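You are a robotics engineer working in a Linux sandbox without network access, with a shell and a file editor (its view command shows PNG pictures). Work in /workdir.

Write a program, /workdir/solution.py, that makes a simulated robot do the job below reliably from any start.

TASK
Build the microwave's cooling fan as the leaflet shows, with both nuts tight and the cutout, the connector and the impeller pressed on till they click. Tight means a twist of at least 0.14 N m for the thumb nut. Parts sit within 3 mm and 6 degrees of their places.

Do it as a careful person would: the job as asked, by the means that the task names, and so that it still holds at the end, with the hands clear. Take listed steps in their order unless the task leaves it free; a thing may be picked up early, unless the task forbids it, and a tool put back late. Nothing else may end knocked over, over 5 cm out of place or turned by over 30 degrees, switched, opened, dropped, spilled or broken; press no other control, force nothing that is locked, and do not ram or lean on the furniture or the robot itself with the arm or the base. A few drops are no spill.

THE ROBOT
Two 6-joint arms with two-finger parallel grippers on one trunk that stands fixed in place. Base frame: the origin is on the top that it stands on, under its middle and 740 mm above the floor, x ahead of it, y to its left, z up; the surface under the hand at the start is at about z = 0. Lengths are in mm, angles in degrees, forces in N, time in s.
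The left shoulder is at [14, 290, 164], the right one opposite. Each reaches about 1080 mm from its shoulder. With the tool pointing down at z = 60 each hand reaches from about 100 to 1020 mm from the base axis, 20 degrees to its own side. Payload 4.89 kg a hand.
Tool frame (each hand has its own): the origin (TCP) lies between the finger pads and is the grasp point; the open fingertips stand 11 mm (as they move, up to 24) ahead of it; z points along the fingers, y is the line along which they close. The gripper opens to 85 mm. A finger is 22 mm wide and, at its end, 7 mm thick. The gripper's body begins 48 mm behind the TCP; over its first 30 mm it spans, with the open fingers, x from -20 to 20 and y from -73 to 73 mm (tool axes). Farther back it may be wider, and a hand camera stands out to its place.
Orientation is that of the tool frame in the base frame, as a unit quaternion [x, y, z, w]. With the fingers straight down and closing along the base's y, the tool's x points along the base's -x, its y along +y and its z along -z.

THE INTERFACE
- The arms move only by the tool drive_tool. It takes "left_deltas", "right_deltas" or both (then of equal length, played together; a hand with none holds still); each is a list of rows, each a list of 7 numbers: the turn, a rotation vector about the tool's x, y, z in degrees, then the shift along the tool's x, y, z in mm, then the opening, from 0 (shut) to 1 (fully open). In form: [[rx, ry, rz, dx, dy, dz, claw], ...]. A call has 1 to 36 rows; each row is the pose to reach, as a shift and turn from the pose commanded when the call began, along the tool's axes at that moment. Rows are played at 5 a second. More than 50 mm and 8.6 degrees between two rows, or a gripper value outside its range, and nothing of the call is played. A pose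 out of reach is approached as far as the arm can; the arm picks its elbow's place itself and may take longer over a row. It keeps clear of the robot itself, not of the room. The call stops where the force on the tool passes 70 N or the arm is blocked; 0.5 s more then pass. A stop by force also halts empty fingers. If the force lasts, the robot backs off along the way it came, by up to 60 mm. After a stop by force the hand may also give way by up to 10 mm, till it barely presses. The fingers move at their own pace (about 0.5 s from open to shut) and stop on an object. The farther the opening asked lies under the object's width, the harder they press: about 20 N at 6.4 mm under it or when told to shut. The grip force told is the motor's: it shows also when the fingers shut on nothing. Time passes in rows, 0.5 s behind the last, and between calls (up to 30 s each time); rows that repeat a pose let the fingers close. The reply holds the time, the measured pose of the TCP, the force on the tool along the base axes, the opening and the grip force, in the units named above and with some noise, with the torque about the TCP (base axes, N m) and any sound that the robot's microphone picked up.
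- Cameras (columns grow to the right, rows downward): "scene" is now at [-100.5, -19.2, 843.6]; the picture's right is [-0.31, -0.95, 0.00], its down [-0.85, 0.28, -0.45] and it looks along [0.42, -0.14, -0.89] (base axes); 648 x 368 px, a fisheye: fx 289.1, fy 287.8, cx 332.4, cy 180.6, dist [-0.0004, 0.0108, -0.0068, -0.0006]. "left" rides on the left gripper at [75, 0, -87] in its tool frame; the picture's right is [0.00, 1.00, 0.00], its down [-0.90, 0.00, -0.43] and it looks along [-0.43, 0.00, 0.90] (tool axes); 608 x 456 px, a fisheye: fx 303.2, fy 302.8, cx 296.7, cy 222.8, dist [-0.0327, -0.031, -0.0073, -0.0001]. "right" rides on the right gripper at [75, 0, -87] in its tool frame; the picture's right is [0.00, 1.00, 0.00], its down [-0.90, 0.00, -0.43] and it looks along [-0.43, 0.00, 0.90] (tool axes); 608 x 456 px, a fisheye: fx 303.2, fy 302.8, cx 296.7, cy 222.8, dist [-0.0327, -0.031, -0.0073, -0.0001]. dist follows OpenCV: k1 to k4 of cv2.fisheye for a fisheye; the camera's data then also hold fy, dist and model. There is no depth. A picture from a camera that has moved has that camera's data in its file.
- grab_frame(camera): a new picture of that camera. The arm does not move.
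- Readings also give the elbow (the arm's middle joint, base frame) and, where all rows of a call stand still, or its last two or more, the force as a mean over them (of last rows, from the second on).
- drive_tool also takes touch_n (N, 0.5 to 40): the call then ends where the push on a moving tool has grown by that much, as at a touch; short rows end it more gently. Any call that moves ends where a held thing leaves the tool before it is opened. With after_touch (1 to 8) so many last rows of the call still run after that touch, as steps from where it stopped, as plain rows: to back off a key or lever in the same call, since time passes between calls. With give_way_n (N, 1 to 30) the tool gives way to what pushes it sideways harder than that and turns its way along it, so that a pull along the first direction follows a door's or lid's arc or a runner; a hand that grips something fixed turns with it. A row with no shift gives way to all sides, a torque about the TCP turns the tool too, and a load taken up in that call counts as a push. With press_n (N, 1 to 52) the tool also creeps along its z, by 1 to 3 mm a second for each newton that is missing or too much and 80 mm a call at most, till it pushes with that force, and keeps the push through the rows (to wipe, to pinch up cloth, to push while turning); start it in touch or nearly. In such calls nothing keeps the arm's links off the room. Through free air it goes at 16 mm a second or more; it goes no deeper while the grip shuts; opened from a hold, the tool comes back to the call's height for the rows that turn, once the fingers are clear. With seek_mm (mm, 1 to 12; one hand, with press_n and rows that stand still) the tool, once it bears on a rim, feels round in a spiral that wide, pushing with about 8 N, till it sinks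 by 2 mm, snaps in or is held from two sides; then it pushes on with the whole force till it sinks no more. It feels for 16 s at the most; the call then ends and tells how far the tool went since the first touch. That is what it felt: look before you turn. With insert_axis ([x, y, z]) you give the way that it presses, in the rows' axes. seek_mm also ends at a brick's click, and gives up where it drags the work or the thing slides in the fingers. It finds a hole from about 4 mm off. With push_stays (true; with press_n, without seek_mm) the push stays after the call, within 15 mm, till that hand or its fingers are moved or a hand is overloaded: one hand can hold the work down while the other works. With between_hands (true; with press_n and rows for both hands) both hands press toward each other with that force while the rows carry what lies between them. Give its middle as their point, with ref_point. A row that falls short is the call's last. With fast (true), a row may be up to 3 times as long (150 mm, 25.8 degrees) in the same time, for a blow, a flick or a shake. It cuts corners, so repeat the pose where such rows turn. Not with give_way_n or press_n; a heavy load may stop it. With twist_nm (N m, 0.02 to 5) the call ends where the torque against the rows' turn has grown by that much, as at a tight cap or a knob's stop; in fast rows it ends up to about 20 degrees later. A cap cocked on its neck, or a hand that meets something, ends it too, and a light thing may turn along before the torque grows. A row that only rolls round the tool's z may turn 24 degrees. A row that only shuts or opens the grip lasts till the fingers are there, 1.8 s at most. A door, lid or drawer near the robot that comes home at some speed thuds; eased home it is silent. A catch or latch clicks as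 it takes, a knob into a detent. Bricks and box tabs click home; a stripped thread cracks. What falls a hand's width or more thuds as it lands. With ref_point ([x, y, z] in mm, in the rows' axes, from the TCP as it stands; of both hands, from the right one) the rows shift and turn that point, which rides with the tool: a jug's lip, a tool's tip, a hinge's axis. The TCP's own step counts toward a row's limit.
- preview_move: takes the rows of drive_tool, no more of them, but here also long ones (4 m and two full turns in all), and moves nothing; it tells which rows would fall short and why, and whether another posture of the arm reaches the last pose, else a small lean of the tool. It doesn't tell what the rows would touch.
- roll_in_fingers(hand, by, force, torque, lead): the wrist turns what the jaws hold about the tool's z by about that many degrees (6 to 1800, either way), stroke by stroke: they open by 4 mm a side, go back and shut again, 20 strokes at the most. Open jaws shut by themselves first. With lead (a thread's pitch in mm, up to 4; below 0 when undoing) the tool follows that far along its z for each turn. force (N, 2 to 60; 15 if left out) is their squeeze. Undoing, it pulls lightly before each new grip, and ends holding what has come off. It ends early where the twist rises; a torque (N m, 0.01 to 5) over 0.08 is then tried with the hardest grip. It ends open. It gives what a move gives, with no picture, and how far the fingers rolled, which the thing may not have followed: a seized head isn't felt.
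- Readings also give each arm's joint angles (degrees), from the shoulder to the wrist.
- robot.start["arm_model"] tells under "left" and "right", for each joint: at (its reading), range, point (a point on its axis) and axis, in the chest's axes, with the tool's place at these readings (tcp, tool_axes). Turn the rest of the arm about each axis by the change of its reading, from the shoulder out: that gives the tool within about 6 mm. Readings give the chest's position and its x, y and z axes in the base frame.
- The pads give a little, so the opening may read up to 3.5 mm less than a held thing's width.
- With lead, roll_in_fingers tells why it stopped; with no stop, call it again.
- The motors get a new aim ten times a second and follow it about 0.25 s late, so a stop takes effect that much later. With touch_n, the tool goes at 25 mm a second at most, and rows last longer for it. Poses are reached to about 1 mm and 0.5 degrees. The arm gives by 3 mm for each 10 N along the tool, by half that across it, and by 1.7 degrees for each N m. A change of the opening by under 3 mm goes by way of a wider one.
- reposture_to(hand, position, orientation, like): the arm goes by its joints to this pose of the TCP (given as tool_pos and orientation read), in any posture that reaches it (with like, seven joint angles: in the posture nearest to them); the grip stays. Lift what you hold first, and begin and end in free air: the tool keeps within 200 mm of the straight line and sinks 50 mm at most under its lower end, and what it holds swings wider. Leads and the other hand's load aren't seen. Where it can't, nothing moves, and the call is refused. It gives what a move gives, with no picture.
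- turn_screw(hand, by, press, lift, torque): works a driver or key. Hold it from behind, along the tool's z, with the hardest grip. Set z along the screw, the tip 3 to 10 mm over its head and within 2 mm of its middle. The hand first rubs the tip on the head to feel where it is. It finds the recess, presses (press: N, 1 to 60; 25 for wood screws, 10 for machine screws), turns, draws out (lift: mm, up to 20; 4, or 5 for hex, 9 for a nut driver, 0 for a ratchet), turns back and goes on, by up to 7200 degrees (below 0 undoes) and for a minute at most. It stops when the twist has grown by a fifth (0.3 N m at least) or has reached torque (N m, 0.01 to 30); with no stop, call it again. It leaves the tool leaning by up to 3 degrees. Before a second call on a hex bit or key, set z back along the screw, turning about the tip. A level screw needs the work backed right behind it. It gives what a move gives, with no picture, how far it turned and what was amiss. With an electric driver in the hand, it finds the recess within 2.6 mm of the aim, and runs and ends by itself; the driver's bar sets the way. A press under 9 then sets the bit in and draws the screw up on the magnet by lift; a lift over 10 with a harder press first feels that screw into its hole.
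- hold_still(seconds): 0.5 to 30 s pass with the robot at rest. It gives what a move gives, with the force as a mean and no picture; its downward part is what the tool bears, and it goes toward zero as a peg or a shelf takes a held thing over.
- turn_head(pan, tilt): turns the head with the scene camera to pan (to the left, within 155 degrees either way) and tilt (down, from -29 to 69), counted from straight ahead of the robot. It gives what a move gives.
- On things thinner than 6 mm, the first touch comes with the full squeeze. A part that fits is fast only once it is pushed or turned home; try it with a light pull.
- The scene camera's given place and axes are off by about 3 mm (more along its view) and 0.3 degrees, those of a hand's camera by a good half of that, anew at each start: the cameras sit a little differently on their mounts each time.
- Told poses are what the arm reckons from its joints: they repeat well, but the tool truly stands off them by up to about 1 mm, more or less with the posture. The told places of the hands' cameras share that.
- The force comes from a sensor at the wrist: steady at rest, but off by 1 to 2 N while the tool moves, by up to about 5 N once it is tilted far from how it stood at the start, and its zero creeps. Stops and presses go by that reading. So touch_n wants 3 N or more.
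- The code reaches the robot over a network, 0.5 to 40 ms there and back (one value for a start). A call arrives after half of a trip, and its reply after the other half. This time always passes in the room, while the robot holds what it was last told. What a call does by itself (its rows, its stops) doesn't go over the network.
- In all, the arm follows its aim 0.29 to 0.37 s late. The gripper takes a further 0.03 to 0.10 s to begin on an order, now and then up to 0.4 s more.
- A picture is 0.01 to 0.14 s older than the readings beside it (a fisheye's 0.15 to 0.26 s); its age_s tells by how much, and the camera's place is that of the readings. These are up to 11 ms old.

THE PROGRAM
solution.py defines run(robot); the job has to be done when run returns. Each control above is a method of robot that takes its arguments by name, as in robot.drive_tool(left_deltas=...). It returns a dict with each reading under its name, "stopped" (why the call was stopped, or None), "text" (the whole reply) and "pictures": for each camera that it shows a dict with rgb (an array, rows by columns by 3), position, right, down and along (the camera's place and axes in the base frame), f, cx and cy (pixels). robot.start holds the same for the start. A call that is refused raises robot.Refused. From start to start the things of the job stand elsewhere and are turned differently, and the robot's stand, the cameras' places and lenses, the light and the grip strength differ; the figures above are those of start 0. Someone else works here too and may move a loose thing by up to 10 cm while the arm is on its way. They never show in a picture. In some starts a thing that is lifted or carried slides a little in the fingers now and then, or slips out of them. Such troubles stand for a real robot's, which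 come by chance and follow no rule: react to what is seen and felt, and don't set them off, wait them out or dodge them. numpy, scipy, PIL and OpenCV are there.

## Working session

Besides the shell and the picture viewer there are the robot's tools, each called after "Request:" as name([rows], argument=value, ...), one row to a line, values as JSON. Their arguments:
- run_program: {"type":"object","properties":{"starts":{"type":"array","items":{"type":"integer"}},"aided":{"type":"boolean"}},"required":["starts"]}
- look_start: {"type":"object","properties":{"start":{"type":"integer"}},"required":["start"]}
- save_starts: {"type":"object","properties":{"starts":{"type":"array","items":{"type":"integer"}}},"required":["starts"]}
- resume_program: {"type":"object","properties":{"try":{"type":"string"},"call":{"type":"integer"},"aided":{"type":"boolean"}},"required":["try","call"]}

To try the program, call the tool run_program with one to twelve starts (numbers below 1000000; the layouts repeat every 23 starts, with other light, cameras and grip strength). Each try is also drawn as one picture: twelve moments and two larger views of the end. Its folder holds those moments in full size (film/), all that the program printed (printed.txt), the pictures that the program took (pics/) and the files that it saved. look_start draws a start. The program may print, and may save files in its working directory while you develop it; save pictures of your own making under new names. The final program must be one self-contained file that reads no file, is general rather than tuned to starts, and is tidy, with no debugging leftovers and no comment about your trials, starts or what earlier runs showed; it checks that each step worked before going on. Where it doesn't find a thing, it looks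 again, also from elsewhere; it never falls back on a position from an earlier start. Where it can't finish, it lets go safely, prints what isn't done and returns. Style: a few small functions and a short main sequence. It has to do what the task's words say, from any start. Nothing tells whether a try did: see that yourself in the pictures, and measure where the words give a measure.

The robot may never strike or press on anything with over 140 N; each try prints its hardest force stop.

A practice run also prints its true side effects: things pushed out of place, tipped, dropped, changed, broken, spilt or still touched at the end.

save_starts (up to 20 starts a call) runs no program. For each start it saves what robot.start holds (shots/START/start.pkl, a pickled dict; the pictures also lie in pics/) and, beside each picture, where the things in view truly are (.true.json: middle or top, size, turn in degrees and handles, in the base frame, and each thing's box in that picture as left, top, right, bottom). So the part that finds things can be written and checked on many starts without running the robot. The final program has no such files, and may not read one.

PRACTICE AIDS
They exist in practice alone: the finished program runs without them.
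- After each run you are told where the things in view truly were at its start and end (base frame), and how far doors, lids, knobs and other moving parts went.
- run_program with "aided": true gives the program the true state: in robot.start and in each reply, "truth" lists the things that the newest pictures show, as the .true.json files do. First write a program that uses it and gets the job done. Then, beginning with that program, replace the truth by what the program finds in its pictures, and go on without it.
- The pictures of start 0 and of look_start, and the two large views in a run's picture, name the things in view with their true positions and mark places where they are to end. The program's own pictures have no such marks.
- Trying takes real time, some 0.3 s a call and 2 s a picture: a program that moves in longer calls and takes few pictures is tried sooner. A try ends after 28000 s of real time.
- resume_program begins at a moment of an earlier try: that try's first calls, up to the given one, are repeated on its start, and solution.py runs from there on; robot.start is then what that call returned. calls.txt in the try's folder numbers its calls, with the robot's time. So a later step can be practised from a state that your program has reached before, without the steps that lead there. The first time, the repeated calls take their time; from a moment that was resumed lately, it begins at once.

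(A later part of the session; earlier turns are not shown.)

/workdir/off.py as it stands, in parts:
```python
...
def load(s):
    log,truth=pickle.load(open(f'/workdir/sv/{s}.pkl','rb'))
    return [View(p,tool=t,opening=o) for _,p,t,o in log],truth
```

```bash
cd /workdir; cat src/a_geom.py src/b_edges.py src/c_parts.py
```

```text
"""Builds the microwave's cooling fan with two arms, guided by the hand cameras and by touch."""
import cv2
import numpy as np
from scipy import ndimage
from scipy.spatial import KDTree
from scipy.spatial.transform import Rotation

# ---------------------------------------------------------------- poses (4 x 4 matrices, mm and degrees)


def pose(at=(0, 0, 0), yaw=0.0, turn=None):
    """The pose at a point, turned about z by yaw, or by the rotation vector turn."""
    T = np.eye(4)
    T[:3, :3] = Rotation.from_rotvec((0, 0, yaw) if turn is None else turn, degrees=True).as_matrix()
    T[:3, 3] = at
    return T


DOWN = pose(turn=(0, 180, 0))
inv = np.linalg.inv
norm = np.linalg.norm


def apply(T, points):
    return np.asarray(points, float) @ T[:3, :3].T + T[:3, 3]


def shifted(T, x=0.0, y=0.0, z=0.0):
    return pose((x, y, z)) @ T


def turn_of(T):
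    return Rotation.from_matrix(T[:3, :3]).as_rotvec(degrees=True)


def yaw_of(T):
    return np.degrees(np.arctan2(-T[0, 1], T[1, 1]))


def tilt_of(T):
    return np.degrees(np.arccos(np.clip(T[2, 2], -1, 1)))


def wrap(angle, period=360):
    return (angle + period / 2) % period - period / 2


def unit(angle):
    return np.stack([np.cos(np.radians(angle)), np.sin(np.radians(angle)), 0 * np.asarray(angle)], -1)


# ---------------------------------------------------------------- shapes and their fit to pictures


class Shape:
    """A thing made of upright tubes (x, y, inner radius, outer radius, z0, z1), boxes
    (x0, x1, y0, y1, z0, z1) and further lines, with points along its edges."""

    def __init__(self, tubes=(), boxes=(), lines=(), step=1.5, sheets=()):
        self.tubes, self.boxes, self.step = tubes, boxes, step
        lines = list(lines)
        for x, y, inner, outer, z0, z1 in tubes:
            lines += [circle(x, y, outer, z0), circle(x, y, outer, z1)] + [circle(x, y, inner, z1)] * bool(inner)
        for x0, x1, y0, y1, z0, z1 in boxes:
            lines += [oblong(x0, x1, y0, y1, z) for z in (z0, z1)]
            lines += [[(x, y, z0), (x, y, z1)] for x in (x0, x1) for y in (y0, y1)]
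        self.points, self.tangents = self.sample(lines)
        self.size = norm(np.ptp(self.points, axis=0))
        self.low, self.high = self.points.min(0), self.points.max(0)
        grid = np.mgrid[tuple(slice(a + 0.1, b, 3) for a, b in zip(self.low, self.high))].reshape(3, -1).T
        self.cloud = np.vstack([self.points, *sheets, grid[self.holds(grid, 0) & ~self.holds(grid, -3)]])

    def sample(self, lines):
        points, tangents = [np.zeros((0, 3))], [np.zeros((0, 3))]
        for line in map(np.array, lines):
            run = np.r_[0, np.cumsum(norm(np.diff(line, axis=0), axis=1))]
            count = max(int(run[-1] / self.step + 0.37), 1)
            at = (np.arange(count) + 0.5) * run[-1] / count
            a, b = (np.stack([np.interp(at + d, run, c) for c in line.T], 1) for d in (-0.05, 0.05))
            points.append((a + b) / 2)
            tangents.append((b - a) * 10)
        return np.vstack(points), np.vstack(tangents)

    def holds(self, points, margin=-0.25):
        """Which points lie within the shape, grown by the margin."""
        x, y, z = np.moveaxis(points, -1, 0)
        hit = np.zeros(x.shape, bool)
        for cx, cy, inner, outer, z0, z1 in self.tubes:
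            r = np.hypot(x - cx, y - cy)
            hit |= (r < outer + margin) & (r > inner - margin - (inner == 0)) & (z > z0 - margin) & (z < z1 + margin)
        for x0, x1, y0, y1, z0, z1 in self.boxes:
            hit |= ((x > x0 - margin) & (x < x1 + margin) & (y > y0 - margin) & (y < y1 + margin)
                    & (z > z0 - margin) & (z < z1 + margin))
        return hit

    def hides(self, points, eye):
        """Which points the shape hides from the eye."""
        way = eye - points
        way /= norm(way, axis=1, keepdims=True)
        return self.holds(points[:, None] + way[:, None] * (np.linspace(0, 1, 48) ** 2 * self.size)[:, None]).any(1)

    def edges(self, eye):
        """Points and tangents of all edges, with the tubes' outlines as the eye sees them."""
        lines = []
        for x, y, _, r, z0, z1 in self.tubes:
            toward = np.degrees(np.arctan2(eye[1] - y, eye[0] - x))
            spread = np.degrees(np.arccos(min(r / (np.hypot(eye[0] - x, eye[1] - y) + 1e-6), 1)))
            lines += [[r * unit(toward + s) + (x, y, z) for z in (z0, z1)] for s in (spread, -spread)]
        points, tangents = self.sample(lines)
        return np.vstack([self.points, points]), np.vstack([self.tangents, tangents])


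def circle(x, y, r, z, start=0, end=360):
    return r * unit(np.linspace(start, end, 73)) + (x, y, z)


def oblong(x0, x1, y0, y1, z):
    return [(x0, y0, z), (x1, y0, z), (x1, y1, z), (x0, y1, z), (x0, y0, z)]


def fingertip(opening):
    """How far the fingertips stand ahead of the tool's origin."""
    return np.sqrt(57.15 ** 2 - (opening / 2 - 4.9) ** 2) - 32.8


def gripper_boxes(opening):
    """Boxes round the pads, the fingers, their links and the palm, in the tool frame."""
    y, tip = opening / 2, fingertip(opening)
    half = [(11, y, y + 7.5, tip - 38, tip), (11, y + 7, y + 14, tip - 45, tip - 18), (14, y, y + 32, tip - 58, tip - 33),
            (20, y / 2, y / 2 + 50, -62, tip - 50), (24, 0, 60, -80, -48)]
    return [(-x, x, *sorted((s * y0, s * y1)), z0, z1) for x, y0, y1, z0, z1 in half for s in (1, -1)]


def corners(box):
    return np.array([(x, y, z) for x in box[:2] for y in box[2:4] for z in box[4:]], float)


class View:
    """A fisheye picture with the camera's pose and a mask of the pixels that the gripper leaves free."""

    def __init__(self, picture, mount=np.eye(4), tool=None, opening=0):
        self.lens = {key: picture[key] for key in ("f", "fy", "cx", "cy", "dist")}
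        self.image = cv2.GaussianBlur(picture["rgb"].astype(np.float32), (0, 0), 0.6)
        axes = Rotation.from_matrix(np.stack([picture[key] for key in ("right", "down", "along")], 1))
        self.told = pose(picture["position"], turn=axes.as_rotvec(degrees=True))
        self.camera = self.told @ mount
        self.free = np.zeros(self.image.shape[:2], np.uint8)
        cv2.circle(self.free, (int(picture["cx"]), int(picture["cy"])), int(0.47 * self.free.shape[1]), 1, -1)
        self.free[:3] = self.free[-3:] = 0
        if tool is not None:
            self.free[-50:] = 0
            for box in gripper_boxes(opening):
                hull = cv2.convexHull(self.pixels(apply(tool, corners(box))).round().astype(np.int32))
                cv2.fillConvexPoly(self.free, hull, 0)

    def bend(self, angle):
        return np.polyval([*self.lens["dist"][::-1], 1], angle ** 2)

    def pixels(self, points):
        x, y, z = np.moveaxis(apply(inv(self.camera), points), -1, 0)
        r = np.hypot(x, y) + 1e-9
        angle = np.minimum(np.arctan2(r, z), 1.4)
        scale = angle * self.bend(angle) / r
        lens = self.lens
        return np.stack([lens["cx"] + lens["f"] * scale * x, lens["cy"] + lens["fy"] * scale * y], -1)

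    def rays(self, pixels):
        lens = self.lens
        xy = (np.asarray(pixels, float) - (lens["cx"], lens["cy"])) / (lens["f"], lens["fy"])
        angle = r = norm(xy, axis=-1, keepdims=True) + 1e-9
        for _ in range(10):
            angle = r / self.bend(np.minimum(angle, 1.2))
        return np.concatenate([xy * np.sin(angle) / r, np.cos(angle)], -1) @ self.camera[:3, :3].T

    def sees(self, pixels):
        return read(self.free, pixels, cv2.INTER_NEAREST) > 0


def read(image, pixels, how=cv2.INTER_LINEAR):
    """The image's values at a list or a table of pixels."""
    table = pixels.astype(np.float32).reshape(len(pixels), -1, 2)
    return cv2.remap(image, table, None, how).reshape(pixels.shape[:-1] + image.shape[2:])


def seek_edges(image, pixels, normals, reach):
    """For each pixel: how far along its normal the likeliest edge lies, and how clear that is (0 to 1)."""
    steps = np.arange(-reach - 1, reach + 1.01, 0.5)
    across = pixels[:, None] + steps[:, None] * normals[:, None]
    along = normals[:, None, ::-1] * (1, -1)
    profile = sum(read(image, across + d * along, cv2.INTER_CUBIC) for d in (-1, 0, 1)) / 3
    slope = norm(profile[:, 2:] - profile[:, :-2], axis=2)
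    before, here, after, steps = slope[:, :-2], slope[:, 1:-1], slope[:, 2:], steps[2:-2]
    merit = ((here >= before) & (here > after)) * np.sqrt(here) * np.exp(-(steps / reach) ** 2)
    best = np.arange(len(pixels)), merit.argmax(1)
    a, b, c = before[best], here[best], after[best]
    found = merit[best] > 0
    offset = steps[best[1]] + 0.25 * (a - c) / np.minimum(a - 2 * b + c, -1e-6)
    return found * offset, found * b ** 2 / (b ** 2 + 8 ** 2)


def edge_terms(shape, T, view, reach, covers):
    """Edge offsets in one view, their weights, and their slopes by a motion of the thing and of the camera."""
    eye = view.camera[:3, 3]
    points, tangents = shape.edges(apply(inv(T), eye))
    shown = view.sees(view.pixels(apply(T, points)))
    for cover, at in [(shape, T), *covers]:
        shown[shown] = ~cover.hides(apply(inv(at) @ T, points[shown]), apply(inv(at), eye))
    if shown.sum() < 3:
        return np.zeros(0), np.zeros(0), np.zeros((0, 12))
    points, tangents = apply(T, points[shown]), tangents[shown] @ T[:3, :3].T
    pixels = view.pixels(points)
    slopes = np.stack([view.pixels(points + 0.01 * axis) - pixels for axis in np.eye(3)], 2) / 0.01
    along = np.einsum("nij,nj->ni", slopes, tangents)
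    normals = along[:, ::-1] * (1, -1) / (norm(along, axis=1, keepdims=True) + 1e-9)
    offsets, weights = seek_edges(view.image, pixels, normals, reach)
    pull = np.einsum("ni,nij->nj", normals, slopes)

    def by_motion(frame):
        local = pull @ frame[:3, :3]
        return np.hstack([local, np.radians(np.cross(apply(inv(frame), points), local))])

    return offsets, weights, np.hstack([by_motion(T), -by_motion(view.camera)])


def fit(shape, T, views, spread, reaches=(6, 4, 3, 2, 1.5, 1.5), covers=(), pivot=np.eye(4)):
    """Moves the pose T till the shape's edges lie on those in the views; returns it with the share of edges met.
    The spread tells how far it may shift and turn in the frame T @ pivot. With six figures more, the views'
    cameras are corrected on their mount too."""
    stiffness = 1 / np.r_[spread, np.zeros(12 - len(spread))].clip(1e-4) ** 2
    total, lever = np.zeros(12), np.eye(12)
    back = inv(pivot)[:3, :3]
    lever[:3, :3] = lever[3:6, 3:6] = back.T
    lever[:3, 3:6] = np.radians(np.cross(pivot[:3, 3], back).T)
    for reach in reaches:
        offsets, weights, slopes = map(np.concatenate, zip(*(edge_terms(shape, T, v, reach, covers) for v in views)))
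        slopes, step = slopes @ lever, np.zeros(12)
        for _ in range(4):
            trust = weights / (1 + ((offsets - slopes @ step) / (0.3 * reach)) ** 2) ** 2
            step = np.linalg.solve(slopes.T @ (slopes * trust[:, None]) + np.diag(stiffness),
                                   slopes.T @ (trust * offsets) - stiffness * total)
        total += step
        T = T @ pivot @ pose(step[:3], turn=step[3:6]) @ inv(pivot)
        for view in views if len(spread) > 6 else ():
            view.camera = view.camera @ pose(step[6:9], turn=step[9:])
    return T, np.sum(weights * (abs(offsets) < 1)) / max(len(offsets), 20)


# ---------------------------------------------------------------- the fan's parts, each with its origin under its axis

PLATE_OUTLINE = np.vstack([circle(x, y, 8.2, 20, a, a + 90) for x, y, a in
                           ((57.8, 61.8, 0), (-69.8, 61.8, 90), (-69.8, -61.8, 180), (57.8, -61.8, 270))] + [[(66, 61.8, 20)]])
BASE = Shape(boxes=[(-86.8, 74.8, -84.6, 84.6, 0, 17.5), (34.4, 48.1, -15.8, 15.8, 20, 31)], lines=[PLATE_OUTLINE], step=3)
BRIDGE = Shape([(0, 0, 7.3, 12.5, 0, 8), (0, 30, 2.8, 8, 4, 8), (0, -30, 2.8, 8, 4, 8)],
               [(-7, 7, 10, 26.5, 4, 8), (-7, 7, -26.5, -10, 4, 8)])
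BUSH = Shape([(0, 0, 2.6, 7, 0, 12)], step=1)
SPACER = Shape([(0, 0, 2.7, 6, 0, 12)], step=1)
STATOR = Shape(boxes=[(-22, 50, -38, 38, 0, 16), (25.3, 56.3, 22.4, 25, -8.5, 23.7), (25.3, 56.3, -25, -22.4, -8.5, 23.7),
                      (27, 54, -22.6, 22.6, -6, 23.7), (29.7, 52.5, 2.5, 20.5, 23.7, 28), (29.7, 52.5, -20.5, -2.5, 23.7, 28)],
               lines=[circle(0, 0, 15.7, 16), circle(0, 30, 2.85, 16), circle(0, -30, 2.85, 16),
                      oblong(31.8, 50.4, 4.6, 18.4, 28), oblong(31.8, 50.4, -18.4, -4.6, 28)], step=2)
ROTOR = Shape([(0, 0, 0, 2.5, 0, 76), (0, 0, 0, 14.4, 17, 33.2), (0, 0, 0, 7.3, 33.2, 43)])
NUT = Shape([(0, 0, 2.6, 10, 7, 15), (0, 0, 0, 5, 0, 7)], step=1)
CUTOUT = Shape(boxes=[(-9, 9, -6.5, 6.5, 0, 17)], step=1)
CONNECTOR = Shape(boxes=[(-9, 9, -6.5, 6.5, 0, 17), (8.9, 16.2, -2, 2, 12, 16)], step=1)
BLADE = [r * unit(angle) + (0, 0, z) for r, angle, z in
         ((13, -28, 14.2), (46.5, -27.1, 14.3), (56.3, -13.6, 17.8), (56.3, 13.6, 24.8), (46.5, 27.1, 28.1), (13, 28, 28))]
IMPELLER = Shape([(0, 0, 0, 12.9, 12, 40), (0, 0, 0, 4.6, 0, 12)],
                 lines=[apply(pose(yaw=yaw), BLADE) for yaw in range(0, 360, 72)], step=2,
                 sheets=[np.linspace(*apply(pose(yaw=yaw), [a, b]), 12) for yaw in range(0, 360, 72) for k in (0, 1)
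                         for a, b in np.linspace((BLADE[k], BLADE[5 - k]), (BLADE[k + 1], BLADE[4 - k]), 10 - 7 * k)])
LEGS = 66.6 * unit(np.array([180, 60, -60]))
SHROUD = Shape([(0, 0, 58.7, 61.5, 78, 104)] + [(x, y, 0, 6.5, 0, 104) for x, y, _ in LEGS], step=3)


FIXTURE = Shape([(0, y, 0, 2.5, 20, 83) for y in (30, -30)] + [(x, y, 0, 2.5, 20, 33) for x, y, _ in LEGS],
                [(-87, 75, -85, 85, 15, 20), (34, 48, -16, 16, 20, 31), (44, 75, -115, -85, 0, 21), (-13, 13, -107, 107, 4, 9)],
                [oblong(-87, 75, -85, 85, z) for z in (0, 5, 10)], step=3)
LEAFLET = Shape(lines=[[(s / 2, -218, s * 0.866), (s / 2, 218, s * 0.866)] for s in range(0, 310, 6)], step=6)
POST = Shape(lines=[circle(0, 0, 1, z) for z in range(0, 200, 5)], step=0.07)

THING, GREY, BLACK, GOLD, RED, WOOD = range(6)


def lying(shape, tilt=0, roll=0, z=0):
    """The shape rolled about its axis, tipped about y and laid on the height z."""
    T = pose(turn=(0, tilt, 0)) @ pose(yaw=roll)
    return shifted(T, z=z - apply(T, shape.points)[:, 2].min())


class Kind:
    """A sort of part: how many there are, its shape, the turn after which it looks the same (0 if it is round),
    the weights of its colours, the ways it may lie (tilt, roll, height), and its grips (the point that the
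    fingertips reach down to, the tool's yaw, the width between the pads, a cost)."""

    def __init__(self, name, count, shape, period, colours, rests, grips, red=()):
        self.red = np.reshape(red, (-1, 3))
        self.name, self.count, self.shape, self.period, self.colours, self.grips = name, count, shape, period, colours, grips
        self.rests = [lying(shape, *rest) for rest in rests]
        self.spins = [pose(yaw=yaw) for yaw in range(0, 360, period or 15)]


UPRIGHT = [(0, 0, 0)]
bridge = Kind("bearing bridge", 2, BRIDGE, 180, {GREY: 1}, UPRIGHT,
              [((0, 0, 1.5), 90 + off, 25, abs(off) / 5) for off in (0, 15, -15, 30, -30)])
bush = Kind("bronze bush", 2, BUSH, 0, {THING: 0.6, GOLD: 0.7, RED: -0.3}, UPRIGHT, [((0, 0, 6), 0, 14, 0)])
spacer = Kind("nylon spacer", 4, SPACER, 0, {GREY: 1, GOLD: -1}, UPRIGHT, [((0, 0, 3), 0, 12, 0)])
stator = Kind("stator", 1, STATOR, 360, {THING: 0.7, GOLD: -1, WOOD: -0.3}, [(-10, 0, 0), (0, 0, 10)],
              [((18, 0, 3), yaw, 76, 0) for yaw in (0, 180)], red=[(x, y, 26) for x in (31, 41, 51) for y in (4, 19)])
rotor = Kind("rotor", 1, ROTOR, 0, {GREY: 1, BLACK: 0.5}, [(0, 0, 0), (0, 0, 10), (90, 0, 0)], [((0, 0, 35.5), 0, 14.6, 0)])
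nut = Kind("thumb nut", 2, NUT, 0, {THING: 0.7, GOLD: 0.4, RED: -1, BLACK: -0.5}, UPRIGHT, [((0, 0, 6), 0, 20, 0)])
connector = Kind("motor connector", 1, CONNECTOR, 360, {BLACK: 1.1, GREY: 0.8}, UPRIGHT,
                 [((0, 0, 8), yaw, 13, 0) for yaw in (0, 180)])
cutout = Kind("thermal cutout", 1, CUTOUT, 180, {THING: 0.4, RED: 1}, UPRIGHT, [((0, 0, 8), 90, 18, 0), ((0, 0, 8), 0, 13, 5)])
impeller = Kind("impeller", 1, IMPELLER, 72, {GOLD: 1}, [(0, 0, 0), (0, 0, 10)], [((0, 0, 32), 0, 26, 0)])
shroud = Kind("fan shroud", 1, SHROUD, 120, {BLACK: 1.2, GREY: 0.4}, UPRIGHT + [(78, roll, 0) for roll in range(0, 120, 20)],
              [((60.1, 0, 94), yaw, 3, 0) for yaw in (90, -90)])
KINDS = [impeller, stator, shroud, bridge, rotor, cutout, nut, connector, bush, spacer]


class Part:
    def __init__(self, kind, T, score=0.0):
        self.kind, self.T, self.score = kind, T, score

    @property
    def cloud(self):
        return apply(self.T, self.kind.shape.cloud)
```

```bash
cd /workdir; cat src/d_find.py src/e_hand.py src/f_plan.py
```

```text
# ---------------------------------------------------------------- finding things by their colours

CELL = 2.5
TABLE = (-20, 700, -790, 660)


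def colours(view):
    """For each pixel, how far it is of each colour, judged against the mat. What is not mat is THING."""
    shades = np.log(view.image + 8)
    pixels = np.stack(np.mgrid[:shades.shape[1]:6, :shades.shape[0]:6], -1).reshape(-1, 2)
    sample = read(shades, pixels[view.sees(pixels) & (view.rays(pixels)[:, 2] < -0.6)])
    green = 2 * sample[:, 1] - sample[:, 0] - sample[:, 2]
    red, light, blue = np.moveaxis(shades - np.median(sample[green > np.percentile(green, 90) - 0.1], 0), -1, 0)
    red, blue = red - light, blue - light

    def ramp(value, start, end):
        return np.clip((value - start) / (end - start), 0, 1)

    thing = np.maximum(ramp(red + blue, 0.04, 0.17), ramp(red, 0.08, 0.2))
    plain = thing * ramp(red - blue, 0.35, 0.15)
    black = plain * ramp(light, -0.25, -0.55)
    gold = ramp(blue, -0.2, -0.45) * thing
    ruby = ramp(red + blue, 0.35, 0.65)
    return np.dstack([thing, plain - black, black, gold, ruby, ramp(red, 0.2, 0.3) * (1 - ruby) * ramp(blue, -0.5, -0.35)])


class Map:
    """The colours that several views show at the points of a grid over the table, level by level."""

    def __init__(self, views, window=TABLE):
        self.views = [(view, colours(view), cv2.erode(view.free, np.ones((13, 13)))) for view in views]
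        x, y = np.mgrid[window[0]:window[1]:CELL, window[2]:window[3]:CELL]
        self.grid, self.levels = np.dstack([x, y, 0 * x]), {}

    def hide(self, cloud):
        """Leaves out the pixels that this cloud covers."""
        for view, _, free in self.views:
            spots = np.zeros_like(free)
            pixels = view.pixels(cloud).astype(int)
            pixels = pixels[((pixels >= 0) & (pixels < free.shape[::-1])).all(1)]
            spots[pixels[:, 1], pixels[:, 0]] = 1
            size = int(2400 / np.percentile(norm(cloud - view.camera[:3, 3], axis=1), 20)) | 1
            free[cv2.dilate(spots, np.ones((size, size))) > 0] = 0
        self.levels = {}

    def level(self, z):
        z = max(6 * round(z / 6), 6)
        if z not in self.levels:
            total, weights = np.zeros((*self.grid.shape[:2], 6), np.float32), np.full(self.grid.shape[:2], 1e-3)
            for view, image, free in self.views:
                way = view.camera[:3, 3] - self.grid - (0, 0, z)
                steep = way[..., 2] / norm(way, axis=2)
                box = ndimage.find_objects((steep > 0.5) * 1)
                for box in box:
                    pixels = view.pixels(self.grid[box] + (0, 0, z))
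                    weight = read(free, pixels, cv2.INTER_NEAREST) * (steep[box] - 0.5).clip(0) ** 2 * (500 / way[0, 0, 2]) ** 2
                    total[box] += read(image.astype(np.float32), pixels) * weight[..., None]
                    weights[box] += weight
            self.levels[z] = np.pad(np.moveaxis(total / weights[..., None], 2, 0), ((0, 0), (100, 100), (100, 100))).astype(np.float32)
        return self.levels[z]

    def mean(self, points, colours):
        """For each cell: the weighted colours at the points, shifted to that cell, on average."""
        total = np.zeros(self.grid.shape[:2], np.float32)
        rows, columns = total.shape
        for x, y, z in points:
            i, j = 100 + round(x / CELL), 100 + round(y / CELL)
            for colour, weight in colours.items():
                total += weight / len(points) * self.level(z)[colour, i:i + rows, j:j + columns]
        return total

    def search(self, cloud, colours, yaws, count, allowed=True, red=np.zeros((0, 3))):
        """The best places and yaws for a cloud of these colours with bare mat around it, as (score, pose)."""
        inside, outside = marks(cloud)
        scores = np.array([self.mean(apply(pose(yaw=yaw), inside), colours)
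                           + self.mean(apply(pose(yaw=yaw), red), {RED: 1})
                           - self.mean(apply(pose(yaw=yaw), outside), {THING: 0.3 if len(red) else 0.8}) for yaw in yaws])
        best, found = np.where(allowed, scores.max(0), -9), []
        for _ in range(count):
            cell = np.unravel_index(best.argmax(), best.shape)
            found.append((best[cell], pose(self.grid[cell], yaws[scores[:, cell[0], cell[1]].argmax()])))
            best[norm(self.grid - self.grid[cell], axis=2) < 15] = -9
        return found

    def gap(self, cloud):
        """For each cell: how far it lies beside the cloud."""
        return KDTree(cloud[:, :2]).query(self.grid[..., :2], distance_upper_bound=200)[0]


def spread_out(points, count):
    """So many of the points, each as far as may be from the others."""
    picked, gaps = [], norm(points - points.mean(0), axis=1)
    for _ in range(count):
        picked.append(points[gaps.argmax()])
        gaps = np.minimum(gaps, norm(points - picked[-1], axis=1)) if len(picked) > 1 else norm(points - picked[0], axis=1)
    return np.array(picked)


def marks(cloud):
    """Some points a little within the cloud, and some a little beside it."""
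    tree, flat = KDTree(cloud), KDTree(cloud[:, :2])
    inside = np.array([cloud[near].mean(0) for near in tree.query_ball_point(spread_out(cloud, 32), 8)])
    around = np.vstack([inside + 14 * unit(angle) for angle in range(0, 360, 30)])
    return inside, spread_out(around[flat.query(around[:, :2])[0] > 7], 32)


def nearest(views, T, count=3):
    """The views that show the pose best."""
    seeing = [view for view in views if view.sees(view.pixels(T[None, :3, 3]))[0]]
    return sorted(seeing, key=lambda view: norm(view.camera[:3, 3] - T[:3, 3]))[:count]


def settle(kind, T, views):
    """Fits a part that lies about in the pose T to the views; returns the pose and the share of edges met."""
    views = nearest(views, T)
    if not views:
        return T, 0.0
    large = kind.shape.size > 90 or tilt_of(T) > 45
    spread = (5, 5, 5, 6, 6, 6) if large else (4, 4, 0.5, 0, 0, 10 * bool(kind.period))
    scale = 350 / norm(views[0].camera[:3, 3] - T[:3, 3])
    reaches = np.array((10, 8, 6, 4, 3, 2, 1.5) if large else (4, 3, 2, 1.5)) * np.r_[[max(scale, 1)] * (2 + 3 * large), 1, 1]
    return fit(kind.shape, T, views, spread, reaches, pivot=pose((kind.shape.low + kind.shape.high) / 2))


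def candidates(kind, chart, allowed, count):
    """Parts of this kind that the chart may show, the likeliest first."""
    guesses, views = [], [view for view, *_ in chart.views]
    for rest in kind.rests:
        period = kind.period if tilt_of(rest) < 45 else 360
        yaws = np.arange(0, period or 1, np.clip(600 / kind.shape.size, 6, 20))
        guesses += [(score, T @ rest) for score, T in chart.search(apply(rest, kind.shape.cloud), kind.colours, yaws, count, allowed, apply(rest, kind.red))]
    found = []
    for score, T in sorted(guesses, key=lambda guess: -guess[0])[:count + len(kind.rests) - 1]:
        if score > 0.15:
            middle = pose(apply(T, (kind.shape.low + kind.shape.high) / 2))
            turns = range(0, 360, 90) if kind is stator else (0, 180) if kind is connector or tilt_of(T) > 45 else (0,)
            T, share = max((settle(kind, middle @ pose(yaw=yaw) @ inv(middle) @ T, views) for yaw in turns), key=lambda pair: pair[1])
            found.append(Part(kind, T, min(score, 0.7) + share))
            found[-1].dbg = (score, share)
    return sorted(found, key=lambda part: -part.score)


def find_fixture(chart):
    """The pose of the bolted base, with the share of its edges met."""
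    guesses = chart.search(FIXTURE.cloud[FIXTURE.cloud[:, 2] < 25], {GREY: 1, BLACK: 1}, np.arange(-42, 43, 3), 2)
    views = [view for view, *_ in chart.views]
    return max((fit(BASE, T @ pose((x, y, 0)), nearest(views, T), (6, 6, 0.5, 0, 0, 3), (5, 4, 3, 2, 1.5))
                for _, T in guesses for x, y in ((0, 0), (6, 6), (6, -6), (-6, 6), (-6, -6))), key=lambda pair: pair[1])


def find_leaflet(chart):
    cloud = LEAFLET.cloud[LEAFLET.cloud[:, 2] < 40]
    return chart.search(cloud, {THING: 1}, np.arange(-30, 31, 2), 1, abs(chart.grid[..., 0] - 510) < 100)[0][1]


def identify(chart, wanted, fixture):
    """Finds the wanted parts ({kind: how many}) in the chart, the large ones first."""
    found, small = [], []
    for kind in KINDS:
        if kind is shroud:
            chart.hide(fixture)
        if wanted.get(kind) and kind.shape.size < 70:
            small += candidates(kind, chart, True, wanted[kind] + 3)
        elif wanted.get(kind):
            for part in candidates(kind, chart, True, wanted[kind] + 3):
                if part.score > 0.8 and is_new(part, found, wanted):
                    found.append(part)
                    chart.hide(part.cloud)
                else:
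                    REJ.append(part)
    for part in sorted(small, key=lambda part: -part.score):
        if part.score > 0.8 and is_new(part, found, wanted):
            found.append(part)
        else:
            REJ.append(part)
    return found


def is_new(part, found, wanted):
    return (sum(other.kind is part.kind for other in found) < wanted[part.kind]
            and all(norm(other.T[:3, 3] - part.T[:3, 3]) > 13 for other in found))
REJ=[]


# ---------------------------------------------------------------- the hands

OFFSET = 133.3  # how far the wrist stands to the side of the plane in which an arm folds
WRIST = (0, 0, -242)  # the wrist's centre in the tool frame


class Trouble(Exception):
    """A step did not work out."""


def line(A, B, step=42.0):
    """Poses from A to B along a straight line, no farther apart than a row may be."""
    shift, turn = B[:3, 3] - A[:3, 3], turn_of(inv(A) @ B)
    count = int(max(norm(shift) / step, norm(turn) / 7.5)) + 1
    return [shifted(A @ pose(turn=turn * k / count), *(shift * k / count)) for k in range(1, count + 1)]


class Hand:
    """One arm with its gripper and its camera."""

    def __init__(self, robot, name):
        self.robot, self.name = robot, name
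        self.side = 1 if name == "left" else -1
        self.foot = np.array(robot.start["arm_model"][name]["point"][0][:2])
        self.mount = np.eye(4)
        self.base = None
        self.note(robot.start)
        self.aim = self.opening

    def note(self, reply):
        self.reply = reply
        turn = Rotation.from_quat(reply[self.name + "_orientation"]).as_rotvec(degrees=True)
        self.tool = pose(reply[self.name + "_tool_pos"], turn=turn)
        self.opening = reply[self.name + "_opening"]
        self.force = np.array(reply[self.name + "_wrist_force"])
        return reply

    def rows(self, poses):
        deltas = [inv(self.tool) @ T for T in poses]
        claw = np.clip(self.aim / 85, 0, 1)
        return {self.name + "_deltas": [[*map(float, (*turn_of(D), *D[:3, 3], claw))] for D in deltas]}

    def drive(self, poses, opening=None, **options):
        """Plays the poses; tells whether the hand got through them all."""
        self.aim = self.aim if opening is None else opening
        for k in range(0, len(poses), 36):
            reply = self.note(self.robot.drive_tool(**self.rows(poses[k:k + 36]), **options))
            if reply["stopped"] or "out of reach" in reply["text"]:
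                return False
        return True

    def move(self, goal, opening=None, step=42.0, **options):
        return self.drive(line(self.tool, goal, step), opening, **options)

    def grip(self, opening, rows=3):
        self.drive([self.tool] * rows, opening)

    def can_reach(self, poses):
        picked = poses[::-1][::len(poses) // 36 + 1][::-1]
        return "every row is in reach" in self.robot.preview_move(**self.rows(picked))["text"]

    def look(self):
        self.drive([self.tool])
        picture = self.robot.grab_frame(camera=self.name)["pictures"][self.name]
        return View(picture, self.mount, self.tool, self.opening)

    def stance(self, T):
        """A tool pose as the arm's heading, the wrist's reach and height, its roll, and the tool's lean."""
        x, y, z = apply(T, WRIST) - (*self.foot, 0)
        reach = np.sqrt(max(x * x + y * y - OFFSET ** 2, 1))
        heading = np.degrees(np.arctan2(y, x) + self.side * np.arctan2(OFFSET, reach))
        heading = wrap(heading - 30 * self.side) + 30 * self.side
        yaw = yaw_of(T)
        return np.array([heading, reach, z, wrap(yaw - heading), *turn_of(pose(yaw=-yaw) @ T @ DOWN)])

    def tool_at(self, stance):
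        heading, reach, z, roll, *lean = stance
        wrist = (*self.foot, z) + reach * unit(heading) + OFFSET * unit(heading - 90 * self.side)
        return pose(wrist, heading + roll) @ pose(turn=lean) @ DOWN @ inv(pose(WRIST))

    def sweep(self, A, B):
        """Poses from A to B that swing round the arm's foot and keep the wrist off its stops."""
        a, b = self.stance(A), self.stance(B)
        fine = [self.tool_at(a + f * (b - a)) for f in np.linspace(0, 1, 9)]
        steps = [inv(P) @ Q for P, Q in zip(fine, fine[1:])]
        count = int(8 * max(max(norm(D[:3, 3]) / 44, norm(turn_of(D)) / 7.8) for D in steps)) + 1
        return [self.tool_at(a + k / count * (b - a)) for k in range(1, count + 1)]

    def route(self, goal, height):
        """Poses that rise to the height, swing over the goal and sink to it."""
        up, over = (shifted(T, z=max(height - T[2, 3], 0)) for T in (self.tool, goal))
        rise = line(self.tool, up) if up[2, 3] > self.tool[2, 3] + 1 else []
        return rise + self.sweep(up, over) + line(over, goal)

    def travel(self, goal, height=190, opening=None):
        if not self.drive(self.route(goal, height), opening):
            raise Trouble(f"the {self.name} arm did not get through")


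# ---------------------------------------------------------------- choosing a grasp

BODY = [(-42, 42, -42, 42, -190, -80), (40, 100, -28, 28, -120, -66), (-60, 60, -60, 60, -305, -180)]


def clearance(tools, opening, cloud):
    """The least distance between the hand, at any of these poses, and the points of the cloud or the table."""
    boxes = np.array(gripper_boxes(opening) + BODY)
    least = 30.0
    for tool in tools:
        local = apply(inv(tool), cloud)
        local = local[(abs(local[:, :2]).max(1) < 120) & (local[:, 2] < 45), None]
        gaps = norm(np.maximum(boxes[:, ::2] - local, local - boxes[:, 1::2]).clip(0), axis=2)
        lowest = min(apply(tool, corners(box))[:, 2].min() + 5 * (box[0] == -11) for box in boxes)
        least = min(least, gaps.min(initial=least), lowest)
    return least


def grasp(point, yaw, width, lean):
    """The tool's pose in the part's frame. A leaning finger takes the part with its lower corner."""
    aside = 7 * np.clip(lean / 30, -1, 1)
    lift = (11 - abs(aside)) * abs(np.sin(np.radians(lean)))
    return (shifted(pose(point, yaw), z=lift) @ pose(turn=(0, lean, 0)) @ pose((-aside, 0, 0))
            @ DOWN @ pose((0, 0, -fingertip(width))))


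def rated(hand, tools, opening, cloud):
    """Those of the tool poses that have room, each with a cost, the best first."""
    good = []
    for tool in tools:
        _, reach, _, roll, *lean = hand.stance(tool)
        if 200 < reach < 800 and abs(roll) < 160 and norm(lean) < 62:
            room = clearance([shifted(tool, z=up) for up in (0, 8, 20, 40, 70)], opening, cloud)
            if room > 0.8:
                good.append((30 / room + abs(roll) / 100 + norm(lean) / 5 + max(reach - 450, 0) / 50, tool))
    return sorted(good, key=lambda pair: pair[0])


def plans(hands, part, seat, cloud):
    """Ways to take the part and to set it on its seat, the best first: cost, hand, width, both tool poses."""
    found = []
    for hand in hands:
        for point, yaw, width, cost in part.kind.grips:
            for lean in (0, 15, -15, 30, -30, 45):
                hold = grasp(point, yaw, width, lean)
                picks = rated(hand, [part.T @ spin @ hold for spin in part.kind.spins], min(width + 12, 85), cloud)
                puts = rated(hand, [seat(hand) @ spin @ hold for spin in part.kind.spins], min(width + 6, 85), cloud) if picks else []
                found += [(cost + a + b, hand, width, pick, put, hold) for a, pick in picks[:4] for b, put in puts[:1]]
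    return sorted(found, key=lambda plan: plan[0])
```

```bash
cd /workdir; cat dev.py t3.py t4.py mk.sh off.py e6.py
```

```text
import pickle, os
np.set_printoptions(precision=2,suppress=True,linewidth=170)
def extra(rep): return ' / '.join(l for l in rep['text'].split('\n') if not l.startswith(('time','left_','right_','chest','head','left joints','right joints')))
def ps(T): return f"{T[:3,3]} yaw {yaw_of(T):.1f} lean {turn_of(pose(yaw=-yaw_of(T))@T@(DOWN if T[2,2]<0 else np.eye(4)))[:2]}"
class Spy:
    def __init__(s,r): s.r=r; s.start=r.start; s.Refused=r.Refused; s.n=0; s.truth=r.start.get('truth',[])
    def __getattr__(s,k):
        def f(**kw):
            rep=getattr(s.r,k)(**kw); s.n+=1
            if 'truth' in rep: s.truth=rep['truth']
            e=extra(rep) if k not in('grab_frame','preview_move') else ''
            if e: print(f'   [{s.n}]',e.replace("; the commanded pose now lies on the row's line, as far along as the tool got",'').replace('the force on the tool changed by as much as was asked','touch')[:420])
            return rep
        return f
_k=[0]
def show(tag,shape,T,views,S=300,covers=()):
    ims=[]
    for v in views:
        eye=apply(inv(T),v.camera[:3,3]); P,_=shape.edges(eye); uv=v.pixels(apply(T,P[~shape.hides(P,eye)]))
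        lo=uv.min(0); hi=uv.max(0); sz=(hi-lo).max()*1.2+24; lo=(lo+hi)/2-sz/2; k=S/sz
        M=np.array([[k,0,-lo[0]*k],[0,k,-lo[1]*k]])
        im=cv2.warpAffine(v.image.clip(0,255).astype(np.uint8),M,(S,S),flags=cv2.INTER_CUBIC)
        for p,ok in zip(uv,v.sees(uv)): cv2.circle(im,tuple(((p-lo)*k*8).astype(int).tolist()),5,(0,255,255) if ok else (255,0,255),-1,shift=3)
        im=im[::-1,::-1].copy(); cv2.putText(im,tag,(3,14),0,.45,(255,255,0)); ims.append(im)
    os.makedirs('fits',exist_ok=True); _k[0]+=1
    cv2.imwrite(f'fits/{_k[0]:03d}_{tag.split()[0]}.png',np.hstack(ims)[:,:,::-1])
def down(x,y,z,yaw): return pose((x,y,z),yaw)@DOWN
def calibrate(hand,guess):
    h=hand.stance(down(*guess[:2,3],130,0))[0]; views=[]
    for roll,z in ((-135,125),(-45,150),(45,125),(135,150)):
        hand.travel(down(*guess[:2,3],z,h+roll),120 if views else 190,85); views.append(hand.look())
    T,q=fit(BASE,guess,views,(9,9,.5,0,0,3),(12,8,6,4,3))
    T,q=fit(BASE,T,views,(3,3,.7,.1,.1,1,2,2,2,.25,.25,.25),(4,3,2,2,1.5,1.5))
    hand.mount=inv(views[0].told)@views[0].camera; hand.base=T
    print('cal',hand.name,ps(T),'%.2f'%q,hand.mount[:3,3],turn_of(hand.mount)); show('base',BASE,T,views)
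def park(hand):
    hand.travel(hand.tool_at([35*hand.side,560,640,0,0,0,0]),300)
def pick(hand,shape,T,grip,width,yaw,spread=(4,4,1,0,0,0),gap=14):
    G=lambda T: T@pose(grip,yaw)@DOWN@pose((0,0,-fingertip(width)))
    H=shifted(G(T),z=shape.points[:,2].max()-grip[2]+20); views=[]
    roll=hand.stance(H)[3]
    hand.travel(H@pose(yaw=70*np.sign(roll)),190,85); views.append(hand.look())
    hand.travel(H,0); views.append(hand.look())
    T,q=fit(shape,T,views,spread,(10,6,4,3,2,1.5,1.5)); print('seen',ps(T),'%.2f'%q); show('seen',shape,T,views)
    hand.move(shifted(G(T),z=15),min(85,width+gap)); hand.grip(hand.aim,2)
    hand.move(G(T),step=4,touch_n=6); hand.grip(0,5)
    held=inv(hand.tool)@T; print('grip',hand.opening,hand.reply[hand.name+'_grasp_force'],hand.force,ps(held@DOWN))
    hand.move(shifted(hand.tool,z=50),step=12)
    return held
def inhand(hand,shape,held,spread=(1,1,.2,.5,.5,2)):
    v=hand.look(); pivot=inv(held)@pose((0,0,fingertip(hand.opening)-4))
    T,q=fit(shape,hand.tool@held,[v],spread,pivot=pivot); show('held',shape,T,[v])
    new=inv(hand.tool)@T; print('held',ps(new@DOWN),'%.2f'%q,'change',new[:3,3]-held[:3,3],turn_of(new@inv(held)))
    return new
def rel(hand,held): return ps(inv(hand.base)@hand.tool@held)+f' F {hand.force} open {hand.opening}'
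BYNAME={k.name:k for k in KINDS}
def from_truth(t):
    k=BYNAME[t['name']]; c=np.array(t['centre']); yaw=t['yaw']+90
    T=pose(c,yaw)
    if k is stator: T=T@pose(turn=(0,-t['tilt'],0))
    mid=(k.shape.low+k.shape.high)/2
    if k is connector: mid[0]=0
    return Part(k,T@pose(-mid))
def middle_of(p):
    mid=(p.kind.shape.low+p.kind.shape.high)/2
    if p.kind is connector: mid[0]=0
    return apply(p.T,mid)
import time
KINDS={k.name:k for k in (bridge,bush,spacer,stator,rotor,nut,connector,cutout,impeller,shroud)}
def from_truth(t):
    k=KINDS[t['name']]; c=np.array(t['centre']); yaw=t['yaw']+90
    T=pose(c,yaw)
    if k is stator: T=T@pose(turn=(0,-t['tilt'],0))
    mid=(k.shape.low+k.shape.high)/2
    if k is impeller: mid[2]=20
    if k is nut: mid[2]=7.5
    if k is connector: mid[0]=0
    return Part(k,T@pose(-mid))
STEPS=[(bridge,(0,0,19),63),(bush,(0,0,20),7),(spacer,(0,30,27),55),(spacer,(0,-30,27),55),(stator,(0,0,39),43),(rotor,(0,0,21),18),
 (spacer,(0,30,55),27),(spacer,(0,-30,55),27),(bridge,(0,0,63),36),(bush,(0,0,64),35),(nut,(0,30,71),11),(nut,(0,-30,71),11),
 (connector,(41,-11.5,62),6),(cutout,(41,11.5,62),6),(impeller,(0,0,78),20),(shroud,(0,0,19),14)]
def truth_rel(robot,hand,near=100):
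    o=[]
    for t in robot.truth:
        p=apply(inv(hand.base),t['centre'])
        if norm(p[:2])<near and 'yaw' in t: o.append(f"{t['name'].split()[-1]}{p.round(0).astype(int).tolist()}y{t['yaw']:.0f}t{t.get('tilt')}z{t.get('foot_top_z')}")
    return ' '.join(o)
def fetch(robot,hands,parts,placed,kind,at):
    base=next(h.base for h in hands)
    cands=[]
    t0=time.time()
    for part in [p for p in parts if p.kind is kind]:
        cloud=np.vstack([apply(p.T,p.kind.shape.cloud) for p in parts if p is not part]+[apply(base@T,s.cloud) for s,T in placed])
        cands+=[(*pl,part) for pl in plans(hands,part,lambda h:h.base@pose(at),cloud)]
    cands.sort(key=lambda p:p[0]); print('plans',len(cands),time.time()-t0)
    for cost,hand,width,pick,put,hold,part in cands:
        for h in hands:
            if h is not hand and h.tool[2,3]<390: park(h)
        if hand.can_reach(hand.route(pick,190)): break
    print('plan',kind.name,'%.1f'%cost,hand.name,ps(pick),'|',ps(put))
    parts.remove(part); shape=kind.shape
    T=pick@inv(hold); views=[]
    hand.travel(shifted(pick,z=110)@pose(yaw=40*np.sign(hand.stance(pick)[3])),190,85); views.append(hand.look())
    hand.move(shifted(pick,z=shape.high[2]-pick[2,3]+T[2,3]+45)); views.append(hand.look())
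    spread=(4,4,1,0,0,0) if not kind.period else (4,4,2,3,3,3) if kind is stator else (4,4,1,0,0,5)
    T,q=fit(shape,T,views,spread,(10,6,4,3,2,1.5,1.5)); print('seen',ps(T),'%.2f'%q); show('seen',shape,T,views)
    G=T@hold
    hand.move(G@pose((0,0,-15)) if kind is stator else shifted(G,z=max(15,shape.high[2]-G[2,3]+T[2,3]+28)),min(85,width+14)); hand.grip(hand.aim,2)
    hand.move(G,step=4,touch_n=6); hand.grip(0,5)
    held=inv(hand.tool)@T; print('grip',hand.opening,hand.reply[hand.name+'_grasp_force'],hand.force,ps(held@DOWN))
    hand.move(shifted(hand.tool,z=50),step=12); print('lifted',hand.opening,hand.force)
    return hand,held,put@inv(hold),width
def run(robot):
    robot=Spy(robot); L,R=hands=Hand(robot,'left'),Hand(robot,'right')
    import tab2
    if robot.start['time']<.5:
        parts=[from_truth(t) for t in tab2.things(START) if t['name'] in KINDS]
        park(R); calibrate(L,pose(FIX)); park(L); calibrate(R,L.base)
        placed=[(Shape([(0,30,0,2.5,19,82),(0,-30,0,2.5,19,82)]+[(x,y,0,2.5,19,32) for x,y,_ in LEGS],[(-87,75,-85,85,10,18.8),BASE.boxes[1]]),np.eye(4))]; k0=0; n0=0
    else:
        n0=RESUME; k0,parts,placed,st=pickle.load(open(f'/workdir/st/{START}_{n0}.pkl','rb'))
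        parts=[Part(KINDS[n],T) for n,T in parts]; placed=[(KINDS[n].shape if n in KINDS else Shape(*n),T) for n,T in placed]
        for h,(m,b) in zip(hands,st): h.mount,h.base=m,b
    for k in range(k0,END):
        os.makedirs('/workdir/st',exist_ok=True)
        nm=lambda s: next((n for n,kk in KINDS.items() if kk.shape is s),(tuple(s.tubes),tuple(s.boxes)))
        pickle.dump((k,[(p.kind.name,p.T) for p in parts],[(nm(s),T) for s,T in placed],[(h.mount,h.base) for h in hands]),open(f'/workdir/st/{START}_{n0+robot.n}.pkl','wb'))
        kind,at,entry=STEPS[k]; print(f'=== step {k} {kind.name} call {n0+robot.n}')
        h,held,seat,width=fetch(robot,hands,parts,placed,kind,at)
        h.travel(shifted(seat,z=entry+12)@inv(held),150+held[2,3]); held=inhand(h,kind.shape,held)
        for _ in range(2): h.move(shifted(seat,z=entry+4)@inv(held))
        print('over',rel(h,held))
        for tries in range(3):
            h.move(shifted(seat,z=-3)@inv(held),step=3,touch_n=5); print('down',rel(h,held))
            if (inv(seat)@h.tool@held)[2,3]<3 or (kind is nut and (inv(seat)@h.tool@held)[2,3]<9): break
            h.drive([h.tool]*2,press_n=8,seek_mm=4,insert_axis=(-h.tool[2,:3]).tolist()); print('seek',rel(h,held))
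            if (inv(seat)@h.tool@held)[2,3]<3: break
        if kind in FINISH: FINISH[kind](robot,h,held,seat)
        h.look(); print('TRUTH',truth_rel(robot,h))
        placed.append((kind.shape,inv(h.base)@h.tool@held))
        h.grip(min(85,width+7),4); h.move(shifted(h.tool,z=25),step=6); h.move(shifted(h.tool,z=max(150-h.tool[2,3],20))); h.grip(85)
        v=h.look(); print('TRUTH',truth_rel(robot,h)); show('put',kind.shape,h.base@placed[-1][1],[v])
FINISH={}
START,FIX,RESUME,END=22,(296,-108,0),0,10
import sys; sys.path.insert(0,'/workdir')
def run(robot):
    robot=Spy(robot); L,R=hands=Hand(robot,'left'),Hand(robot,'right')
    log=[]; truth={}
    def keep(rep):
        for t in rep.get('truth',[]): truth[(t['name'],tuple(t['centre']))]=t
    keep(robot.start)
    park(R)
    for h in hands:
        s=h.side
        for x,y,yaw in ((430,400,0),(430,90,0),(290,70,-170),(340,280,-158)):
            h.travel(down(x,y*s,260,yaw*s),260,85); h.drive([h.tool])
            rep=robot.grab_frame(camera=h.name); keep(rep)
            log.append((h.name,rep['pictures'][h.name],h.tool,h.opening))
        if h is L: park(h)
    pickle.dump((log,list(truth.values())),open('survey.pkl','wb'))
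#!/bin/bash
cd /workdir; cat src/[a-y]_*.py "$@" > solution.py; python3 -m py_compile solution.py
import pickle,glob,sys,time
exec(''.join(open(f).read() for f in sorted(glob.glob('/workdir/src/[a-y]_*.py'))))
exec(open('/workdir/dev.py').read())
import cv
def load(s):
    log,truth=pickle.load(open(f'/workdir/sv/{s}.pkl','rb'))
    return [View(p,tool=t,opening=o) for _,p,t,o in log],truth
exec(open('/workdir/off.py').read())
cal=pickle.load(open('sv/cal.pkl','rb')); stats={}
for s in (map(int,sys.argv[1:]) if sys.argv[1:] else range(23)):
    vs,tr=load(s); B,ms,Lf=cal[s]; t0=time.time(); REJ.clear()
    for k,v in enumerate(vs): v.camera=v.told@ms[k//4]
    m=Map(vs); [m.hide(c) for c in (apply(Lf,LEAFLET.cloud),POST.cloud*(76,76,1)+(60,420,0),POST.cloud*(76,76,1)+(60,-420,0),POST.cloud*(55,55,1))]; found=identify(m,{k:k.count for k in KINDS},apply(B,FIXTURE.cloud)); o=''
    tr=[t for t in tr if t['name'] in BYNAME]; used=set()
    for t in tr:
        c=[p for p in found if p.kind.name==t['name'] and norm(middle_of(p)[:2]-t['centre'][:2])<(15 if p.kind is shroud else 12)]
        if not c: o+=f" MISS {t['name']}{t['centre'][:2]}"+''.join(f"[{p.kind.name} {np.array(p.dbg)}]" for p in REJ if norm(middle_of(p)[:2]-t['centre'][:2])<12); continue
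        p=c[0]; used.add(id(p)); dy=abs(wrap(yaw_of(p.T)-t['yaw']-90,p.kind.period)) if p.kind.period and t['tilt']<45 and p.kind is not impeller else 0
        e=(*p.dbg,norm(middle_of(p)-t['centre']),dy,abs(tilt_of(p.T)-t['tilt'])); stats.setdefault(t['name'],[]).append(e)
        if e[2]>(13 if p.kind is shroud else 5) or dy>6 or e[4]>3: o+=f" off {t['name']}{np.array(e)}"
    o+=''.join(f" FALSE {p.kind.name}{p.T[:2,3]}{np.array(p.dbg)}" for p in found if id(p) not in used)
    fr=[p for p in REJ if all(norm(p.T[:2,3]-t['centre'][:2])>12 or (t['name']!=p.kind.name and False) for t in tr)]
    print(s,o,' bestrej %.2f'%max([p.score for p in fr],default=0),'%.0fs'%(time.time()-t0),flush=True)
for n,e in stats.items(): print(f'{n:16s}',len(e),'min',np.min(e,0)[:2],'med',np.median(e,0),'max',np.max(e,0)[2:])
```

```bash
cd /workdir; python3 tab2.py 22 3; ls v | head -50; cat tab2.py; ls shots/22 shots/22/pics; python3 -c "
import json
d=json.load(open('shots/22/pics/000_scene.true.json'))
print(json.dumps(d)[:3000])"
```

```text
22 16 br(507,130) br(429,-116) bu(238,200) bu(164,237) SH(134,-595) IM(382,-509) co(373,-323) sp(170,335) sp(330,269) sp(295,46) sp(446,-28) RO(235,375) ST(220,60,t10) cu(343,-267) nu(398,-317) nu(418,-201)
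3 16 br(113,284) br(182,244) bu(534,268) SH(190,-587) IM(441,-449) leaflet(609,-116) co(415,-162) motor rest(392,102) sp(146,5) sp(406,-20) sp(207,63) sp(406,237) RO(419,119,z10) ST(306,209,t2) cu(139,-302) nu(273,-269)
a.png
a0.png
a1.png
a2.png
b.png
bridge.png
bush.png
conn.png
fits
rotor.png
shroud.png
spacer.png
stator.png
import json,sys
def things(s):
    th={}
    for c in ['scene','left','right']:
        d=json.load(open(f'/workdir/shots/{s}/pics/000_{c}.true.json'))
        for t in d['things']:
            th[(t['name'],tuple(t['centre']))]=t
    return list(th.values())
AB={'stator':'ST','rotor':'RO','bearing bridge':'br','bronze bush':'bu','nylon spacer':'sp','fan shroud':'SH','thumb nut':'nu','thermal cutout':'cu','motor connector':'co','impeller':'IM'}
if __name__=='__main__':
  for s in (map(int,sys.argv[1:]) if sys.argv[1:] else range(23)):
    o=[]
    for t in sorted(things(s),key=lambda t:t['name']):
        c=t['centre']; a=AB.get(t['name'],t['name'])
        o.append(f"{a}({c[0]:.0f},{c[1]:.0f}"+(f",z{t['foot_top_z'][0]:.0f}" if t.get('foot_top_z',[0])[0]>1 else '')+(f",t{t['tilt']}" if t.get('tilt') else '')+')')
    print(s,len(o),' '.join(o))
shots/22:
pics
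start.pkl

shots/22/pics:
000_left.json
000_left.png
000_left.true.json
000_right.json
000_right.png
000_right.true.json
000_scene.json
000_scene.png
000_scene.true.json
{"time_s": 0.0, "things": [{"name": "stator", "centre": [220.0, 60.0, 17.0], "size": [76.0, 79.0, 37.0], "yaw": -166.0, "tilt": 10, "foot_top_z": [-8.0, 42.0], "box": [240, 294, 275, 331]}, {"name": "rotor", "centre": [235.0, 375.0, 38.0], "size": [30.0, 30.0, 76.0], "yaw": -115.0, "tilt": 0, "foot_top_z": [0.0, 76.0], "box": [155, 327, 171, 341]}, {"name": "bearing bridge", "centre": [507.0, 130.0, 4.0], "size": [76.0, 25.0, 8.0], "yaw": -93.0, "tilt": 0, "foot_top_z": [0.0, 8.0], "box": [206, 240, 228, 251]}, {"name": "bronze bush", "centre": [238.0, 200.0, 6.0], "size": [14.0, 14.0, 12.0], "yaw": -92.0, "tilt": 0, "foot_top_z": [0.0, 12.0]}, {"name": "bearing bridge", "centre": [429.0, -116.0, 4.0], "size": [76.0, 25.0, 8.0], "yaw": -55.0, "tilt": 0, "foot_top_z": [0.0, 8.0], "box": [281, 233, 297, 250]}, {"name": "bronze bush", "centre": [164.0, 237.0, 6.0], "size": [14.0, 14.0, 12.0], "yaw": 150.0, "tilt": 0, "foot_top_z": [0.0, 12.0]}, {"name": "nylon spacer", "centre": [170.0, 335.0, 6.0], "size": [12.0, 12.0, 12.0], "yaw": 73.0, "tilt": 0, "foot_top_z": [0.0, 12.0]}, {"name": "nylon spacer", "centre": [330.0, 269.0, 6.0], "size": [12.0, 12.0, 12.0], "yaw": 129.0, "tilt": 0, "foot_top_z": [0.0, 12.0]}, {"name": "nylon spacer", "centre": [295.0, 46.0, 6.0], "size": [12.0, 12.0, 12.0], "yaw": -93.0, "tilt": 0, "foot_top_z": [0.0, 12.0]}, {"name": "nylon spacer", "centre": [446.0, -28.0, 6.0], "size": [12.0, 12.0, 12.0], "yaw": 160.0, "tilt": 0, "foot_top_z": [0.0, 12.0]}, {"name": "fan shroud", "centre": [134.0, -595.0, 52.0], "size": [129.0, 134.0, 104.0], "yaw": 84.0, "tilt": 0, "foot_top_z": [0.0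, 104.0], "box": [457, 239, 482, 263]}, {"name": "thumb nut", "centre": [398.0, -317.0, 8.0], "size": [21.0, 20.0, 15.0], "yaw": -84.0, "tilt": 0, "foot_top_z": [0.0, 15.0]}, {"name": "thumb nut", "centre": [418.0, -201.0, 8.0], "size": [21.0, 20.0, 15.0], "yaw": -142.0, "tilt": 0, "foot_top_z": [0.0, 15.0]}, {"name": "thermal cutout", "centre": [343.0, -267.0, 9.0], "size": [13.0, 18.0, 18.0], "yaw": 66.0, "tilt": 0, "foot_top_z": [0.0, 18.0]}, {"name": "motor connector", "centre": [373.0, -323.0, 9.0], "size": [13.0, 18.0, 18.0], "yaw": 30.0, "tilt": 0, "foot_top_z": [0.0, 18.0]}, {"name": "impeller", "centre": [382.0, -509.0, 20.0], "size": [106.0, 110.0, 40.0], "yaw": 10.0, "tilt": 0, "foot_top_z": [0.0, 40.0], "box": [380, 200, 398, 224]}]}
```

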